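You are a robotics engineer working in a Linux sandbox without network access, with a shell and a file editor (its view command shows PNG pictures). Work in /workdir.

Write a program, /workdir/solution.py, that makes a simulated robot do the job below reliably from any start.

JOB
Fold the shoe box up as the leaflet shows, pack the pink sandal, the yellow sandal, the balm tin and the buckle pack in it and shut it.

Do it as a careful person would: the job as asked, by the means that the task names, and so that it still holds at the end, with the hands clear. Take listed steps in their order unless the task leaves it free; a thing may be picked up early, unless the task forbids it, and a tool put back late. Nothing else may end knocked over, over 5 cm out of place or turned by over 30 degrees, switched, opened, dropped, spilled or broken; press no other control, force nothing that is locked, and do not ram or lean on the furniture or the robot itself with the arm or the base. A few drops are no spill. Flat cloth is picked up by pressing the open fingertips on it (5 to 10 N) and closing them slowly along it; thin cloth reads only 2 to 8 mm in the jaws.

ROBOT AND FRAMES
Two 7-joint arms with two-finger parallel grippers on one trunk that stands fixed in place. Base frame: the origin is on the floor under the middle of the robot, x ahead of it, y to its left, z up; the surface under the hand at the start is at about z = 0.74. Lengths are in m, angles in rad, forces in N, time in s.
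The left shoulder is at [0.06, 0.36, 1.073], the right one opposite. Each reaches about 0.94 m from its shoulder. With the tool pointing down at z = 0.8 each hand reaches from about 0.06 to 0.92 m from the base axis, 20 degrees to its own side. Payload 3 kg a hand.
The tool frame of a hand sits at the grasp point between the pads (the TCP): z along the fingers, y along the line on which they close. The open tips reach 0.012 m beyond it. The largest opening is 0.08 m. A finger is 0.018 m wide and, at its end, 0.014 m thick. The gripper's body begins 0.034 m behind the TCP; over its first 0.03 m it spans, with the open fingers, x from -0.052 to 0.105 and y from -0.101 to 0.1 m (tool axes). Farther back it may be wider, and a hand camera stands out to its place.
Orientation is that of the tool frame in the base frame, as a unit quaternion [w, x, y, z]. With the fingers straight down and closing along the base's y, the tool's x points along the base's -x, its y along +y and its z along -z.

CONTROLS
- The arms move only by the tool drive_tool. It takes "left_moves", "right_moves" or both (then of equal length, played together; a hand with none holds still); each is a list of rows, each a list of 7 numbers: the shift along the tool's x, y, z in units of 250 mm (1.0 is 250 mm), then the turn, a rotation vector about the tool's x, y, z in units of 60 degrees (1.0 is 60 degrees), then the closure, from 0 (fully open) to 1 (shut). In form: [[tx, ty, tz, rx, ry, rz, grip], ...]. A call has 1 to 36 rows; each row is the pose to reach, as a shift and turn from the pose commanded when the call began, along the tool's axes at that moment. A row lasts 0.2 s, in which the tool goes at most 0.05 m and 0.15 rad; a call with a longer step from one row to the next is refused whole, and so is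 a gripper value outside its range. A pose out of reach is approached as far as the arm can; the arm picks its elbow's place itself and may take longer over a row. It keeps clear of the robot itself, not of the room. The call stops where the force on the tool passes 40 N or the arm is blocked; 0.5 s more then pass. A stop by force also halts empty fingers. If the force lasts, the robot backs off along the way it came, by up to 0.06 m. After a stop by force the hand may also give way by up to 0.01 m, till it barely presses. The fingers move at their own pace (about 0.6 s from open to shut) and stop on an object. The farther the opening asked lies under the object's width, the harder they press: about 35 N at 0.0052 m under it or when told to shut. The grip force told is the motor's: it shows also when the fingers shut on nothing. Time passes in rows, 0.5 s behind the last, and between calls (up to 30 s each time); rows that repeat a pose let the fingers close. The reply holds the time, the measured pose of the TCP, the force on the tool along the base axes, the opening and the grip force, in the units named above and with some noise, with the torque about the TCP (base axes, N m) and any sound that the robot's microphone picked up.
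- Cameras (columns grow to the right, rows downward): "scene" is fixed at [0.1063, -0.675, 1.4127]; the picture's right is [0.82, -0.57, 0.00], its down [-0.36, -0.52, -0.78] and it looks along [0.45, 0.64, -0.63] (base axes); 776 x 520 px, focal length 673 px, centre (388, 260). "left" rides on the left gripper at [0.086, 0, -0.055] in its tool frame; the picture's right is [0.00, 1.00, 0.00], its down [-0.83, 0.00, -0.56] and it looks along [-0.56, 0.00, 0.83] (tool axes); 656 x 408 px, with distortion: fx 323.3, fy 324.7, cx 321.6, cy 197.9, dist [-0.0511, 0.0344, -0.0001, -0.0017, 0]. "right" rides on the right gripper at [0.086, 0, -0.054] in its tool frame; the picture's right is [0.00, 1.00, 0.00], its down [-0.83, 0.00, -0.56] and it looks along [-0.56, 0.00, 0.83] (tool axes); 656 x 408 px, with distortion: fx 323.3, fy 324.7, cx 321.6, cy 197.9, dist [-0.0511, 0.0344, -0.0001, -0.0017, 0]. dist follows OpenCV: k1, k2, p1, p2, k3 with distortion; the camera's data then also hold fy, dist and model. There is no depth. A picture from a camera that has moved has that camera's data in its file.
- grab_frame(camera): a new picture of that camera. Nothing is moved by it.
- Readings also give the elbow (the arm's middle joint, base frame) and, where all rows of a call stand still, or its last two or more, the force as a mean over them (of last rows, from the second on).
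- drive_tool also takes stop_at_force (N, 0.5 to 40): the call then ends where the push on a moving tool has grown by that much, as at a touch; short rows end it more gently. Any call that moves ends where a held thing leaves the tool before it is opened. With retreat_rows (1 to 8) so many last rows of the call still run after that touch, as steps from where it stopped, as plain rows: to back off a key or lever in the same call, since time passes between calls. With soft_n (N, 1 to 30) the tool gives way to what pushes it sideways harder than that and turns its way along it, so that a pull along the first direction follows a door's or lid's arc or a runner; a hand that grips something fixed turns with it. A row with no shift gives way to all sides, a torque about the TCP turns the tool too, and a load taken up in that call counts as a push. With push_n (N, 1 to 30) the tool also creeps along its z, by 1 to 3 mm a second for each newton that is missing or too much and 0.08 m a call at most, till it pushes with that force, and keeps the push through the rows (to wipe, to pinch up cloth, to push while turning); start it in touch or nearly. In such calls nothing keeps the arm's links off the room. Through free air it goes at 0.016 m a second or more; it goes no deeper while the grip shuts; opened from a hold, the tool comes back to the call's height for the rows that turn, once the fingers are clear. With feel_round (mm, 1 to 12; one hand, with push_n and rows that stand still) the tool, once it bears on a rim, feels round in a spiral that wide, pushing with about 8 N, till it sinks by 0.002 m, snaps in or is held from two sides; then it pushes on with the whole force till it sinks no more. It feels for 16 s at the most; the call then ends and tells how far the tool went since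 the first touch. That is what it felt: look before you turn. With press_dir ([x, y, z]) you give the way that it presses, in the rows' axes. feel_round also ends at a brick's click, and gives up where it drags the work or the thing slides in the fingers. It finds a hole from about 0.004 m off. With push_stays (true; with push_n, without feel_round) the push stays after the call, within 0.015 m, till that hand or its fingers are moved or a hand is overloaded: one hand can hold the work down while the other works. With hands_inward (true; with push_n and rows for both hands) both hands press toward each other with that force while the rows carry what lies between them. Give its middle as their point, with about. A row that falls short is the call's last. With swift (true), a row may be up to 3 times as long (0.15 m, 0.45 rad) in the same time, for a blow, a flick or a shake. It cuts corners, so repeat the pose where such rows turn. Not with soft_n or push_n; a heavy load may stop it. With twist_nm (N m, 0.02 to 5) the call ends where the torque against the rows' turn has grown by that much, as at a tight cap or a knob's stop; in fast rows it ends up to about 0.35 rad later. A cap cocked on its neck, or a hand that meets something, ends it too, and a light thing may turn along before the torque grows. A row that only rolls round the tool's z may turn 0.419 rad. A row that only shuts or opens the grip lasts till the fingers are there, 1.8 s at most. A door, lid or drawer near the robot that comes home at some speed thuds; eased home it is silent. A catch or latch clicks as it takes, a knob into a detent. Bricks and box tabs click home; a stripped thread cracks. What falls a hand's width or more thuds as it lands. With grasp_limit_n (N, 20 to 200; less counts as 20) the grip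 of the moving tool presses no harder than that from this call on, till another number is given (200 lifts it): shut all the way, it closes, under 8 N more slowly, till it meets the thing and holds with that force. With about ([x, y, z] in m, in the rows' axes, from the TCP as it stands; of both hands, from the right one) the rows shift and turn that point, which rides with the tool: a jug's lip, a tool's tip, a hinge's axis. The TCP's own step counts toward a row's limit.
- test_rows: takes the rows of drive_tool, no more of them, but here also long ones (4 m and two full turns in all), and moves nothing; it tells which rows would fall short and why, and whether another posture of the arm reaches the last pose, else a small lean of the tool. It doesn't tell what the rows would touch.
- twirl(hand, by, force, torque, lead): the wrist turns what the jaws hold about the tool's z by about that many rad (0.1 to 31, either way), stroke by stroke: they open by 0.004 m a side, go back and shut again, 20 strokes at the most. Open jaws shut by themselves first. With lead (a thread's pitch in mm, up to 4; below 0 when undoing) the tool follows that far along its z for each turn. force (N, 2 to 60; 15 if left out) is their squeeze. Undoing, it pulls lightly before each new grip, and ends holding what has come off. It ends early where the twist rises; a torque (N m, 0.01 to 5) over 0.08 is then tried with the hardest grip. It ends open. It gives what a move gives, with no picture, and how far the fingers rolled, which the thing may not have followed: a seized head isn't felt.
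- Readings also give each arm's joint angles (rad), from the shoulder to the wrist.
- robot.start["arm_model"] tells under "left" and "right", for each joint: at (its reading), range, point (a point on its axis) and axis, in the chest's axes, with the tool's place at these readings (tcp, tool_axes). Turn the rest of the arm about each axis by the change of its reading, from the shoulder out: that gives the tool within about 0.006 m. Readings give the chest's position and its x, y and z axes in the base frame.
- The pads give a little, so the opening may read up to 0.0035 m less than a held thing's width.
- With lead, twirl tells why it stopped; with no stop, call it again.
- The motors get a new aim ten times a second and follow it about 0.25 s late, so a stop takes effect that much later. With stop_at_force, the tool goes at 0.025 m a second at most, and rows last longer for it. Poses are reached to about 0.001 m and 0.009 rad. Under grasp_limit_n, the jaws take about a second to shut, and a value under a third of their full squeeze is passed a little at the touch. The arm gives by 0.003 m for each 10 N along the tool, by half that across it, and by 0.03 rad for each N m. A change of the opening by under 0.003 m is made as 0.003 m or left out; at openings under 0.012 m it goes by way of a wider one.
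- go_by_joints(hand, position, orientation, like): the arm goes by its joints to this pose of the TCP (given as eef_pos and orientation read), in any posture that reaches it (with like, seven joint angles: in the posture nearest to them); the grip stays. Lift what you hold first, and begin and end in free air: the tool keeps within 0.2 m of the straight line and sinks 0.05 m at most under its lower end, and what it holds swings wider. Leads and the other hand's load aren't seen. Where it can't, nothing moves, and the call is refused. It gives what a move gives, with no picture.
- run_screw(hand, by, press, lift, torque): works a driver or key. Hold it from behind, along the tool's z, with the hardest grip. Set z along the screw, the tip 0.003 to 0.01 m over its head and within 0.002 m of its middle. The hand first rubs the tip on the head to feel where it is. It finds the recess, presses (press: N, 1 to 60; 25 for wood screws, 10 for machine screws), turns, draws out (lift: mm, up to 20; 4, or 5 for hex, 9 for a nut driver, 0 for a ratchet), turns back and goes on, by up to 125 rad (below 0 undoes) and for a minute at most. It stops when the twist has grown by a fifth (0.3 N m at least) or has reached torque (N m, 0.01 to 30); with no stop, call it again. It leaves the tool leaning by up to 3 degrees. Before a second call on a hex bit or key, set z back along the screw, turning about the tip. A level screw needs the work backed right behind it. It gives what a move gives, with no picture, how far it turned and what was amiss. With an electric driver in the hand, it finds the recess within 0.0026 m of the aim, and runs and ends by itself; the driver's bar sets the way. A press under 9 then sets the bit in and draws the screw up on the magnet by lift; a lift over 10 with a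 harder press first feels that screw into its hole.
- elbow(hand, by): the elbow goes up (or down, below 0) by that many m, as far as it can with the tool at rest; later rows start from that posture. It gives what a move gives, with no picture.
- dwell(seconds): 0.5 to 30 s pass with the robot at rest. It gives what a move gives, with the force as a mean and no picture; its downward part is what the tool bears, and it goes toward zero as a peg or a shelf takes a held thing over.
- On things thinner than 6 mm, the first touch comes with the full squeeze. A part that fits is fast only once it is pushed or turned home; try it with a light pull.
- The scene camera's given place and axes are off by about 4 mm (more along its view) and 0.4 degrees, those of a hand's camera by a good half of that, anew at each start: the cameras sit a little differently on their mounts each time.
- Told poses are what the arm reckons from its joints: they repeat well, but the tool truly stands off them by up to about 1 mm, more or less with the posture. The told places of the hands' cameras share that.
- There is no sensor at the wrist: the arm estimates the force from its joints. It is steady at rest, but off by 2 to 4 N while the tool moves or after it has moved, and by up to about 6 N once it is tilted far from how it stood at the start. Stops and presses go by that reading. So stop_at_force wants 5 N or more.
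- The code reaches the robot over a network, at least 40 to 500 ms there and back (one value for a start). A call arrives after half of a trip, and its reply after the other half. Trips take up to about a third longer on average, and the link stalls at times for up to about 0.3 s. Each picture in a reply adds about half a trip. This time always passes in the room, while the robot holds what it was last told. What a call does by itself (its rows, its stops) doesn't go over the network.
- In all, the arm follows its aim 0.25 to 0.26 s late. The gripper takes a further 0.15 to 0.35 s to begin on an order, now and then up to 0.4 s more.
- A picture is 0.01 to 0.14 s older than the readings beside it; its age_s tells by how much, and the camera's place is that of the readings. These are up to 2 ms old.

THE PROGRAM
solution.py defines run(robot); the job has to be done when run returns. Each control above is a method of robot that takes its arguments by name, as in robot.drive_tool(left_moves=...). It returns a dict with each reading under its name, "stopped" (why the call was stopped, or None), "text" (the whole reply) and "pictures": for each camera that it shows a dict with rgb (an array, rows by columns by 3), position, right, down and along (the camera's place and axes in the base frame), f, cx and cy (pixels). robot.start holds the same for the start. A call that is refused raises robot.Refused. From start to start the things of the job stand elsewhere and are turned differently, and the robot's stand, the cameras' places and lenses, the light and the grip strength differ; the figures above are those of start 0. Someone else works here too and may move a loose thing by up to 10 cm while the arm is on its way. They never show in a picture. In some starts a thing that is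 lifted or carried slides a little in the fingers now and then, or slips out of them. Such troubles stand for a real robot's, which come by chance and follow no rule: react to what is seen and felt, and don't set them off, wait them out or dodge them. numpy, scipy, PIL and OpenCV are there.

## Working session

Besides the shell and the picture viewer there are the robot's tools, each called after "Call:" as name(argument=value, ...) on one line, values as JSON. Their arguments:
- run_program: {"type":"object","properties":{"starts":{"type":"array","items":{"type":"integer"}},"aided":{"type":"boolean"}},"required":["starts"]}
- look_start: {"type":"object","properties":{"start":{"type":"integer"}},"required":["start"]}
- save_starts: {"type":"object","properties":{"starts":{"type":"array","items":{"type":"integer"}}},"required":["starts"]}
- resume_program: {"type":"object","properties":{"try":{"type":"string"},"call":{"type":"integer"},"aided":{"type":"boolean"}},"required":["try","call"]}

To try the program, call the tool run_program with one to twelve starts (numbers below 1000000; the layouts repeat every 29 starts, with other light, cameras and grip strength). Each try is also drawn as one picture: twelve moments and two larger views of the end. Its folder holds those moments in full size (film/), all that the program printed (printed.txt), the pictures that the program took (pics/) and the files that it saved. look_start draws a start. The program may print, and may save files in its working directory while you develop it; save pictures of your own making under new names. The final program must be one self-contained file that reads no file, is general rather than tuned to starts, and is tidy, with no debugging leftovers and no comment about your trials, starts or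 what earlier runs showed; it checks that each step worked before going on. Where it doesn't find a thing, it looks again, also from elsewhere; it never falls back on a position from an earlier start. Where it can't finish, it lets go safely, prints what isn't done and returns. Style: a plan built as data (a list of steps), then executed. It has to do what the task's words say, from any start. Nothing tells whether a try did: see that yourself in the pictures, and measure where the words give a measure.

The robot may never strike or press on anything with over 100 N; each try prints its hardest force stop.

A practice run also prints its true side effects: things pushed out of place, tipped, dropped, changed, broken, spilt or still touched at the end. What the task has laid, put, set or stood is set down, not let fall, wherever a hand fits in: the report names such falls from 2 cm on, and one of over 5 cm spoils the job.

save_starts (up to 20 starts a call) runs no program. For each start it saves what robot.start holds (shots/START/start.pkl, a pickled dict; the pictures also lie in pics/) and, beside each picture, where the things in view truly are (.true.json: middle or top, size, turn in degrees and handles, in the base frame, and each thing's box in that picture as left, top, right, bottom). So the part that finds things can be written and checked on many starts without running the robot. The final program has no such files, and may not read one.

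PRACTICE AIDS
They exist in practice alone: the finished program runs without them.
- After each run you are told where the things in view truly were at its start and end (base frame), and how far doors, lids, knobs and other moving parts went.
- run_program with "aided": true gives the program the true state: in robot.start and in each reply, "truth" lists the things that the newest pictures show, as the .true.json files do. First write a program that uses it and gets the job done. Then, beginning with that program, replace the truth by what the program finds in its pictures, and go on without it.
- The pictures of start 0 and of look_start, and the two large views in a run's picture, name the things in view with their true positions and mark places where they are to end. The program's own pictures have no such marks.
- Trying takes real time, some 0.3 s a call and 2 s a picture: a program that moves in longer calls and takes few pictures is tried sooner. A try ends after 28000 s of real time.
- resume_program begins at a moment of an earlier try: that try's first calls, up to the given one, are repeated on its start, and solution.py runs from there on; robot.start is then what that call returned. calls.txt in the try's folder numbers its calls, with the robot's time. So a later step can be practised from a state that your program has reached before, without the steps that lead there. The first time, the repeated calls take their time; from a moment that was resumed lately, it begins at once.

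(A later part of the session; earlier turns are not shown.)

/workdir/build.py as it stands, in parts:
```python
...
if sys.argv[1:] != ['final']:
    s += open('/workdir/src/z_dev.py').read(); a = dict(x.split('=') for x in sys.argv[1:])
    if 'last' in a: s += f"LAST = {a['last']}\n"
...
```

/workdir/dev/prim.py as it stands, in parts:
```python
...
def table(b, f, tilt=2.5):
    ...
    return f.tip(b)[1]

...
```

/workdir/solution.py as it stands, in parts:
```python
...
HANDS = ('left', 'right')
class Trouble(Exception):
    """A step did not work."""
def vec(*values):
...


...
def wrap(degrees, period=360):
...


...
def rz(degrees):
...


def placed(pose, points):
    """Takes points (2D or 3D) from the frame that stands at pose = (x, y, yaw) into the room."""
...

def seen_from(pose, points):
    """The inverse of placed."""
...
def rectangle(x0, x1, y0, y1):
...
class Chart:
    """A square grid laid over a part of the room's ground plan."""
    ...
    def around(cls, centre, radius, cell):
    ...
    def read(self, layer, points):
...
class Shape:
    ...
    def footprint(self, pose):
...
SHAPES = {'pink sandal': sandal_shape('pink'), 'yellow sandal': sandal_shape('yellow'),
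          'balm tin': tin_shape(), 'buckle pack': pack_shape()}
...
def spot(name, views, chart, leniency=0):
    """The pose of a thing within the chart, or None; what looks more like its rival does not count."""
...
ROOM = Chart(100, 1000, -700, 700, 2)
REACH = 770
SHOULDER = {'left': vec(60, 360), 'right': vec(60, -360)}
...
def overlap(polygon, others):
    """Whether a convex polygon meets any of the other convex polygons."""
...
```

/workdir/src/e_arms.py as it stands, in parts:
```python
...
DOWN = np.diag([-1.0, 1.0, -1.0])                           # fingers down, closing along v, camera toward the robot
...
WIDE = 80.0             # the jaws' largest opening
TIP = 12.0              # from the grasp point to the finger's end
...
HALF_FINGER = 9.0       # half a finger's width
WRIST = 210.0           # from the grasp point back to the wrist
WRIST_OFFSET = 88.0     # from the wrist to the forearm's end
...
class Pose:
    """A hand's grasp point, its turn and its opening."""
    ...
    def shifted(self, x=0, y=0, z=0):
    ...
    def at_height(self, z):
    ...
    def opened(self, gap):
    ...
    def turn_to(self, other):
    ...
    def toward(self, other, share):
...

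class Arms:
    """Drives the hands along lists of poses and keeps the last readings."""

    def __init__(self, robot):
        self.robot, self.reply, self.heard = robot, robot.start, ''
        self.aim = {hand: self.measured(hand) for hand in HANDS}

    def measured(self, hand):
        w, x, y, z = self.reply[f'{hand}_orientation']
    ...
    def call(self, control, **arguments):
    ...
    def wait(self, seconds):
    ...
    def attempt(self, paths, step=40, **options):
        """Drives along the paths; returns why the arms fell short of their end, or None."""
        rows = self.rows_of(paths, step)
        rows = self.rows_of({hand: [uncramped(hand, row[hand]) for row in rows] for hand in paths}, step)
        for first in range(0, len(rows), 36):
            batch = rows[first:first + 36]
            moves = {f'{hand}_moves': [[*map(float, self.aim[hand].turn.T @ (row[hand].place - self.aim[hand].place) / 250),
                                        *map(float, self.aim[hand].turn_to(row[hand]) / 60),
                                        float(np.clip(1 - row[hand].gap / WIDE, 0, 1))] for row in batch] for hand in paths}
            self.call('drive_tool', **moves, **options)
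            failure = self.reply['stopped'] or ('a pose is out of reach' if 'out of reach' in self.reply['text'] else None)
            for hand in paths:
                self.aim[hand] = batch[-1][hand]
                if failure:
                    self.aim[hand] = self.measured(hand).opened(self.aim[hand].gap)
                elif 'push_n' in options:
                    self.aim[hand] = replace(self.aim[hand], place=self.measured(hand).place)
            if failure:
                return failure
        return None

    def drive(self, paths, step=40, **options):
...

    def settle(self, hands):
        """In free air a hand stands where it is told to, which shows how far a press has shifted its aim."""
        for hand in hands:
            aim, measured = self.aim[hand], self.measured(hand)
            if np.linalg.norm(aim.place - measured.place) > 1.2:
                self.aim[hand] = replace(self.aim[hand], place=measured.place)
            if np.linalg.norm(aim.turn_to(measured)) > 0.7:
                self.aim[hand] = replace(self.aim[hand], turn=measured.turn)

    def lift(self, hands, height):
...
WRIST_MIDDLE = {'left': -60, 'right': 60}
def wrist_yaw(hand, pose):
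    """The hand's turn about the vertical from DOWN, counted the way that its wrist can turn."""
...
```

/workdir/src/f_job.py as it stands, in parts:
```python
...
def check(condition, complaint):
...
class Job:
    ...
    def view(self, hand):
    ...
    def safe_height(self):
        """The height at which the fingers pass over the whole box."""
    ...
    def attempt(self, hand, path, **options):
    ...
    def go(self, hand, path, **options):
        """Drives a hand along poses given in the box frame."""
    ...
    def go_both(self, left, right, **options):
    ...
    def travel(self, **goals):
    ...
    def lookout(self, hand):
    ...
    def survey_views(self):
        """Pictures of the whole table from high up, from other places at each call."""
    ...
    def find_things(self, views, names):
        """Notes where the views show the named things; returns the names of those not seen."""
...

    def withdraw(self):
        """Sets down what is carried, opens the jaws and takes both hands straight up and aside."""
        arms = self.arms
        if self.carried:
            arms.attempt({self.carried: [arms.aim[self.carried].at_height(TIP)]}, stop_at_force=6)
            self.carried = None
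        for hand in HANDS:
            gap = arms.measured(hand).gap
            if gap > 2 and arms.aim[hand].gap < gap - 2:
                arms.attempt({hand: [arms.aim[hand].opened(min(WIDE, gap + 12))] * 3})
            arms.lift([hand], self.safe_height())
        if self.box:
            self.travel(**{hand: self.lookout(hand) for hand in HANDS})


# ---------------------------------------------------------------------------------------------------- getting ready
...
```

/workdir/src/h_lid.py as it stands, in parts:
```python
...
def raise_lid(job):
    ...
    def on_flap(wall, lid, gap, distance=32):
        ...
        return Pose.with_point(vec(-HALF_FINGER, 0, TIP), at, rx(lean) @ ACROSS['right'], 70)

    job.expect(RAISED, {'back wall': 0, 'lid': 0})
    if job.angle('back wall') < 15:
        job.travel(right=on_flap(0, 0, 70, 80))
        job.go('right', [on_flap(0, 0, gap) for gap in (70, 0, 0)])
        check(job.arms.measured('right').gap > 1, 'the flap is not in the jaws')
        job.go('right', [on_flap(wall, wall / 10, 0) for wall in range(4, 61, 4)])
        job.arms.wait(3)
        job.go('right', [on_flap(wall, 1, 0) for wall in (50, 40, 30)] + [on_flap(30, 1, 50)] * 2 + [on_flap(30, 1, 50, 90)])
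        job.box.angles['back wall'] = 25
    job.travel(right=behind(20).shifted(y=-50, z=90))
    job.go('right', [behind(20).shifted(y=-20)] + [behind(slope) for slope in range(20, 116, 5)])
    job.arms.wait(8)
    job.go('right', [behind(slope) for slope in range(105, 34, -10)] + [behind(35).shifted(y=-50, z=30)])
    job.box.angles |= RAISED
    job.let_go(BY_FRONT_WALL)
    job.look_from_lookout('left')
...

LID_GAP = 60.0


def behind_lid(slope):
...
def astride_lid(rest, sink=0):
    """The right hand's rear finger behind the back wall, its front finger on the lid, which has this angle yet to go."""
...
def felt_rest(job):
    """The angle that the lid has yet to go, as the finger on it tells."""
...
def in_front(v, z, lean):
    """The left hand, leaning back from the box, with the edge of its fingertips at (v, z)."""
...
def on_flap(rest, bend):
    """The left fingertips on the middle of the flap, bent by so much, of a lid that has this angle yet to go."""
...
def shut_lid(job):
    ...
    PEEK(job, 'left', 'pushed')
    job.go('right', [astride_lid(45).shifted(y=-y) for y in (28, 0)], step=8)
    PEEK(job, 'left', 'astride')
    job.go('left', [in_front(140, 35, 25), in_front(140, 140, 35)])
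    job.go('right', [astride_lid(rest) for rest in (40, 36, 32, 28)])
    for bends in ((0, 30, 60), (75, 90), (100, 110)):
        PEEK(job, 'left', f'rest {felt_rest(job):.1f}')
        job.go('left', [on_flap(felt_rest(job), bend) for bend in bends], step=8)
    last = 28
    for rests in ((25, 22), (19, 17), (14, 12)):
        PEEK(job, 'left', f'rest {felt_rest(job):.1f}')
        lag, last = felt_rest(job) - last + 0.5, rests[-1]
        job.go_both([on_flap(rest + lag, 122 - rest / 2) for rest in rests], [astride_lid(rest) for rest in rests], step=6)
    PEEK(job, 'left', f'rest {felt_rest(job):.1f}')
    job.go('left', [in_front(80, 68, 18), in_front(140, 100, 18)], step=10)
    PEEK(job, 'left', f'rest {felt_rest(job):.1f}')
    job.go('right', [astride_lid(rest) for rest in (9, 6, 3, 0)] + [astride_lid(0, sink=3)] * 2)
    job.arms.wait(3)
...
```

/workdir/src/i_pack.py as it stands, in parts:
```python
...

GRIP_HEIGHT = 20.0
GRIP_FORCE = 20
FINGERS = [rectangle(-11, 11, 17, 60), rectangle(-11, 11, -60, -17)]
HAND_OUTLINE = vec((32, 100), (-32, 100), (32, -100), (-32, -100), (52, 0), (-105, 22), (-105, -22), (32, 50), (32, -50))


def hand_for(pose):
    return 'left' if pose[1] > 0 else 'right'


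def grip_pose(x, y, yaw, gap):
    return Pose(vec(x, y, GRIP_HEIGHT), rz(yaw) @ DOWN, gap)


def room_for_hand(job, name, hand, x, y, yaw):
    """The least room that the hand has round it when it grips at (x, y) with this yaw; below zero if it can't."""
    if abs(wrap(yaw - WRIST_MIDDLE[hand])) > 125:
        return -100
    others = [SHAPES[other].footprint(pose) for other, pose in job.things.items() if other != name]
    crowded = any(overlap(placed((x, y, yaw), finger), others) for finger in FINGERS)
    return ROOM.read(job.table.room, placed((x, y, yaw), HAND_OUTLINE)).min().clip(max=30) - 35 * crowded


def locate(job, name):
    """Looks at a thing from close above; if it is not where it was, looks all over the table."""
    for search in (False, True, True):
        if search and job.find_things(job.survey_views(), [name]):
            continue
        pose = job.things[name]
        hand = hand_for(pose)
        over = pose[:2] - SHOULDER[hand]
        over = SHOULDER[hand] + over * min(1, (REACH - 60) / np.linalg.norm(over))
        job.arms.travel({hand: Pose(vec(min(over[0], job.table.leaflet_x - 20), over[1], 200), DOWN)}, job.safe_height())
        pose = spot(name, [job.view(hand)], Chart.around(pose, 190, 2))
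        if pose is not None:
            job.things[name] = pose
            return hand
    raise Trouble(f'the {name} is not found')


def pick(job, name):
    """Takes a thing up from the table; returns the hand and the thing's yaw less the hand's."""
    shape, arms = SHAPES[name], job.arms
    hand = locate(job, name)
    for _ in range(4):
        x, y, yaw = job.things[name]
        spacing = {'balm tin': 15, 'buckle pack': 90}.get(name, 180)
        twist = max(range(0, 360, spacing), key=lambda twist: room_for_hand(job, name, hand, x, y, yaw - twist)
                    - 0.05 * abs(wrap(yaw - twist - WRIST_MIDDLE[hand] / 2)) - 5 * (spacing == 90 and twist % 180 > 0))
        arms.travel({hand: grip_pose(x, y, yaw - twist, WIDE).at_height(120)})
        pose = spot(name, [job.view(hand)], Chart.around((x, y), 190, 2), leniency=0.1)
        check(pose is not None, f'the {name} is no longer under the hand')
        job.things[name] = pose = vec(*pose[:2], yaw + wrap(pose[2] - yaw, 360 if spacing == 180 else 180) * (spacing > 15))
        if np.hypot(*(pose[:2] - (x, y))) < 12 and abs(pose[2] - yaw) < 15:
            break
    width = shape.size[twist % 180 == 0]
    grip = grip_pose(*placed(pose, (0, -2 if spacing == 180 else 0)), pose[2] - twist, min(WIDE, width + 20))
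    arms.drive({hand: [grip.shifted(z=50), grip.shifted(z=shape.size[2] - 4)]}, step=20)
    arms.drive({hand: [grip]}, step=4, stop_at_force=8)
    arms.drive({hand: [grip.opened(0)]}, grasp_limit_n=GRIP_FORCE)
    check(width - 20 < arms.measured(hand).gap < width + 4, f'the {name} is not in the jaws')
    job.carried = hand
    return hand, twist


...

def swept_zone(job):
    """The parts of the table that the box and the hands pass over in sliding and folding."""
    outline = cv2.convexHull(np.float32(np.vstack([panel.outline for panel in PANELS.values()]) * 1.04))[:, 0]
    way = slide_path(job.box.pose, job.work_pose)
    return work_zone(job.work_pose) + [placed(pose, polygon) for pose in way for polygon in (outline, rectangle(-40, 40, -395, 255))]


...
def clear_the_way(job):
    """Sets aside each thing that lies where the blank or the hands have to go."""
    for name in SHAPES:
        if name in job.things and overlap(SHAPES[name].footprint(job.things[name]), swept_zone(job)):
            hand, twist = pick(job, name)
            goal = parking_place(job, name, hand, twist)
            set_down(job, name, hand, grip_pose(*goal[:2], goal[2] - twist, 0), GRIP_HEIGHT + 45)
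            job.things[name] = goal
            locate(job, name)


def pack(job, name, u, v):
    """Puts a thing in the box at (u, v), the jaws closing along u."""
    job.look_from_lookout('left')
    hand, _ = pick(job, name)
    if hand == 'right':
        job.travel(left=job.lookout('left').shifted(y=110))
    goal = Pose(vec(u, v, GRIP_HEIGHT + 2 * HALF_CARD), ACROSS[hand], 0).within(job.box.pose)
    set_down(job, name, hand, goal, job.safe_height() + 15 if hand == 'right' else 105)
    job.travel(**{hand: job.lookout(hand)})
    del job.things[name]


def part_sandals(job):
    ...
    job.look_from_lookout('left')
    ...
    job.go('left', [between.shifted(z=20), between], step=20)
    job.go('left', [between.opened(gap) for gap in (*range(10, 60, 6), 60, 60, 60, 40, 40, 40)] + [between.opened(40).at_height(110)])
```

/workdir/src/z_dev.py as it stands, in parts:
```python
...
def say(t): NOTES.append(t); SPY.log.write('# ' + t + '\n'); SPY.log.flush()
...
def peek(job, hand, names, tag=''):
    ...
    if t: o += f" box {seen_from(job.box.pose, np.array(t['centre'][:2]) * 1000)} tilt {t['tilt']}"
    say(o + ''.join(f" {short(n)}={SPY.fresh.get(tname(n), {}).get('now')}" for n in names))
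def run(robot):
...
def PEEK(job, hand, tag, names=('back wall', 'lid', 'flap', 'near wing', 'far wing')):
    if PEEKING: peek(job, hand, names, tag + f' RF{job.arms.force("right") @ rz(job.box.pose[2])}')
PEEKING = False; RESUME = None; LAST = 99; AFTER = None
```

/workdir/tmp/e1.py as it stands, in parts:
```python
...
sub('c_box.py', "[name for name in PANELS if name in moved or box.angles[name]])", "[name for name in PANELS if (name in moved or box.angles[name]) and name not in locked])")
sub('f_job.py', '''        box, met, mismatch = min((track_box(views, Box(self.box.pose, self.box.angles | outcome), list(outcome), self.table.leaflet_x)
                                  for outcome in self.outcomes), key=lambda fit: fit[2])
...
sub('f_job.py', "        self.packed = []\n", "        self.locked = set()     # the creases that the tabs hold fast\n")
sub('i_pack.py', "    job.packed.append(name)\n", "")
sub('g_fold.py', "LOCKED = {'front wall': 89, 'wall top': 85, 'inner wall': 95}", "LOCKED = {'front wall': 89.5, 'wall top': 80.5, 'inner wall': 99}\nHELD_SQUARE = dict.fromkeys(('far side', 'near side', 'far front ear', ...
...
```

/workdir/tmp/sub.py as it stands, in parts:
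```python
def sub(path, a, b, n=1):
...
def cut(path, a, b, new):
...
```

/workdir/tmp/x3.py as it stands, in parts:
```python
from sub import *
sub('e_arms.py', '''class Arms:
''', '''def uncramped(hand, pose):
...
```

```bash
cd /workdir/tmp && cat > e2.py <<'E'
exec(open('sub.py').read())
sub('e_arms.py', '''    def settle(self, hands):''', '''    def jaws(self, hand, gap, **options):
        """Opens or shuts a hand where it stands; returns the opening reached."""
        self.call('drive_tool', **{f'{hand}_moves': [[0.0] * 6 + [closure(gap)]]}, **options)
        self.aim[hand] = self.aim[hand].opened(gap)
        return self.measured(hand).gap

    def settle(self, hands):''')
sub('e_arms.py', '''                                        *map(float, self.aim[hand].turn_to(row[hand]) / 60),
                                        float(np.clip(1 - row[hand].gap / WIDE, 0, 1))] for row in batch] for hand in paths}''',
'''                                        *map(float, self.aim[hand].turn_to(row[hand]) / 60), closure(row[hand].gap)]
                                       for row in batch] for hand in paths}''')
sub('e_arms.py', '''class Arms:''', '''def closure(gap):
    return float(np.clip(1 - gap / WIDE, 0, 1))


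class Arms:''')
cut('f_job.py', '    def withdraw(self):', '\n\n# ----', '''    def withdraw(self):
        """Sets down what is carried, opens the jaws and takes both hands straight up and aside."""
        arms = self.arms
        if self.carried:
            arms.attempt({self.carried: [arms.aim[self.carried].at_height(TIP)]}, stop_at_force=6)
            self.carried = None
        for hand in HANDS:
            gap = arms.measured(hand).gap
            if gap > 2 and arms.aim[hand].gap < gap - 2:
                arms.jaws(hand, min(WIDE, gap + 12), grasp_limit_n=FULL_GRIP)
        for hand in 2 * sorted(HANDS, key=lambda hand: -arms.aim[hand].place[2]):
            arms.lift([hand], self.safe_height())
        if self.box:
            self.travel(**{hand: self.lookout(hand) for hand in HANDS})
''')
sub('e_arms.py', "WRIST = 210.0 ", "GENTLE_GRIP, FULL_GRIP = 20, 200     # N\nWRIST = 210.0 ")
cut('i_pack.py', 'GRIP_HEIGHT = 20.0', 'def swept_zone', '''GRIP_HEIGHT = 20.0
FINGERS = [rectangle(-11, 11, 17, 60), rectangle(-11, 11, -60, -17)]
HAND_OUTLINE = vec((32, 100), (-32, 100), (32, -100), (-32, -100), (52, 0), (-105, 22), (-105, -22), (32, 50), (32, -50))
BOX_INSIDE = rectangle(-104, 104, -79, 72)


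def hand_for(pose):
    return 'left' if pose[1] > 0 else 'right'


def in_box(job, pose):
    return overlap(placed(pose, rectangle(-1, 1, -1, 1)), [placed(job.box.pose, BOX_INSIDE)])


def grip_pose(x, y, yaw, gap):
    return Pose(vec(x, y, GRIP_HEIGHT), rz(yaw) @ DOWN, gap)


def room_for_hand(job, name, hand, x, y, yaw):
    """The least room that the hand has round it when it grips at (x, y) with this yaw; below zero if it can't."""
    if abs(wrap(yaw - WRIST_MIDDLE[hand])) > 125:
        return -100
    others = [SHAPES[other].footprint(pose) for other, pose in job.things.items() if other != name]
    crowded = any(overlap(placed((x, y, yaw), finger), others) for finger in FINGERS)
    return ROOM.read(job.table.room, placed((x, y, yaw), HAND_OUTLINE)).min().clip(max=30) - 35 * crowded


def locate(job, name):
    """Looks at a thing from close above; if it is not where it was, looks all over the table."""
    for search in (False, True, True):
        if search and job.find_things(job.survey_views(), [name]):
            continue
        pose = job.things[name]
        hand = hand_for(pose)
        over = pose[:2] - SHOULDER[hand]
        over = SHOULDER[hand] + over * min(1, (REACH - 60) / np.linalg.norm(over))
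        job.arms.travel({hand: Pose(vec(min(over[0], job.table.leaflet_x - 20), over[1], 200), DOWN)}, job.safe_height())
        pose = spot(name, [job.view(hand)], Chart.around(pose, 190, 2))
        if pose is not None:
            job.things[name] = pose
            return hand
    raise Trouble(f'the {name} is not found')


def pick(job, name, hand):
    """Takes hold of a thing that has just been located; returns its yaw less the hand's."""
    shape, arms = SHAPES[name], job.arms
    for _ in range(4):
        x, y, yaw = job.things[name]
        spacing = {'balm tin': 15, 'buckle pack': 90}.get(name, 180)
        twist = max(range(0, 360, spacing), key=lambda twist: room_for_hand(job, name, hand, x, y, yaw - twist)
                    - 0.05 * abs(wrap(yaw - twist - WRIST_MIDDLE[hand] / 2)) - 5 * (spacing == 90 and twist % 180 > 0))
        arms.travel({hand: grip_pose(x, y, yaw - twist, WIDE).at_height(120)})
        pose = spot(name, [job.view(hand)], Chart.around((x, y), 190, 2), leniency=0.1)
        check(pose is not None, f'the {name} is no longer under the hand')
        job.things[name] = pose = vec(*pose[:2], yaw + wrap(pose[2] - yaw, 360 if spacing == 180 else 180) * (spacing > 15))
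        if np.hypot(*(pose[:2] - (x, y))) < 12 and abs(pose[2] - yaw) < 15:
            break
    width = shape.size[twist % 180 == 0]
    grip = grip_pose(*placed(pose, (0, -2 if spacing == 180 else 0)), pose[2] - twist, min(WIDE, width + 20))
    arms.drive({hand: [grip.shifted(z=50), grip.shifted(z=shape.size[2] - 4)]}, step=20)
    arms.attempt({hand: [grip]}, step=4, stop_at_force=8)
    check(arms.aim[hand].place[2] < GRIP_HEIGHT + 3, f'a finger has met something beside the {name}')
    check(width - 20 < arms.jaws(hand, 0, grasp_limit_n=GENTLE_GRIP) < width + 4, f'the {name} is not in the jaws')
    job.carried = hand
    return twist


def set_down(job, name, hand, goal, height):
    """Carries the thing level, at this height, to over the goal, lowers it till it stands and lets go."""
    arms = job.arms
    start = arms.aim[hand].at_height(height)
    turn = wrist_yaw(hand, goal) - wrist_yaw(hand, start)
    way = [replace(start.toward(goal.at_height(height), share), turn=rz(share * turn) @ start.turn, gap=0) for share in (0, 0.5, 1)]
    failure = arms.attempt({hand: way + [way[-1].at_height(goal.place[2] + 18)]}, step=25)
    if arms.measured(hand).gap < 12:
        job.carried = None
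        raise Trouble(f'the {name} has slipped out of the jaws')
    check(not failure, failure)
    arms.attempt({hand: [way[-1].at_height(goal.place[2] - 1.5)]}, step=4, stop_at_force=7)
    job.carried = None
    arms.jaws(hand, arms.measured(hand).gap + 7)
    arms.drive({hand: [arms.aim[hand].at_height(110)]}, grasp_limit_n=FULL_GRIP)
    arms.settle([hand])


''')
sub('i_pack.py', "            hand, twist = pick(job, name)\n", "            hand = locate(job, name)\n            twist = pick(job, name, hand)\n")
sub('i_pack.py', "    hand, _ = pick(job, name)\n", "    hand = locate(job, name)\n    pick(job, name, hand)\n")
sub('i_pack.py', """    job.travel(**{hand: job.lookout(hand)})
    del""", """    PEEK(job, hand, 'set ' + name, ())
    job.travel(**{hand: job.lookout(hand)})
    PEEK(job, 'over', 'over ' + name, ())
    del""")
sub('i_pack.py', """[between.opened(40).at_height(110)])
""", """[between.opened(40).at_height(110)])
    PEEK(job, 'left', 'parted', ())
""")
sub('z_dev.py', """    if PEEKING: peek(job, hand,""", """    if PEEKING and hand == 'over': hand = 'left'; job.travel(left=Pose(vec(0, 0, 200), DOWN))
    if PEEKING: peek(job, hand,""")
sub('z_dev.py', """    say(o + ''.join(""", """    if not names: o = o.split(' RF')[0] + ''.join(f" {n[:4]}{seen_from((*(np.array(t['centre'][:2]) * 1000), t['yaw'] - 180), np.array(SPY.fresh[n]['centre'][:2]) * 1000)}" for n in SHAPES if n in SPY.fresh and t and np.hypot(*(np.array(SPY.fresh[n]['centre'][:2]) - t['centre'][:2])) < 0.13)
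    say(o + ''.join(""")
cut('h_lid.py', "    last = 28\n", "    job.arms.wait(3)\n    PEEK", '''    for aim in range(23, 2, -5):
        PEEK(job, 'left', f'rest {felt_rest(job):.1f}')
        rests = np.maximum(felt_rest(job) - vec(2, 4.5), TUCKED - 2)
        job.go_both([on_flap(rest, 122 - rest / 2) for rest in rests], [astride_lid(aim + 2.5), astride_lid(aim)], step=6)
        if felt_rest(job) < TUCKED:
            break
    PEEK(job, 'left', f'rest {felt_rest(job):.1f}')
    job.go('left', [in_front(80, 68, 18), in_front(140, 100, 18)], step=10)
    PEEK(job, 'left', f'rest {felt_rest(job):.1f}')
    job.go('right', [astride_lid(rest) for rest in np.linspace(aim, 0, 5)[1:]] + [astride_lid(0, sink=3)] * 2)
''')
sub('h_lid.py', "LID_GAP = 60.0\n", "LID_GAP = 60.0\nTUCKED = 12.0   # with less than this angle yet to go, the flap's edge is well behind the front wall\n")
E
python3 e2.py; cd ..; grep -n "GRIP_FORCE\|packed\|carry(" src/*.py; ./build.py peek=1; python3 -m pyflakes solution.py 2>/dev/null | head
```

```text
src/j_plan.py:58:    print('The box is folded, packed and shut.')
```

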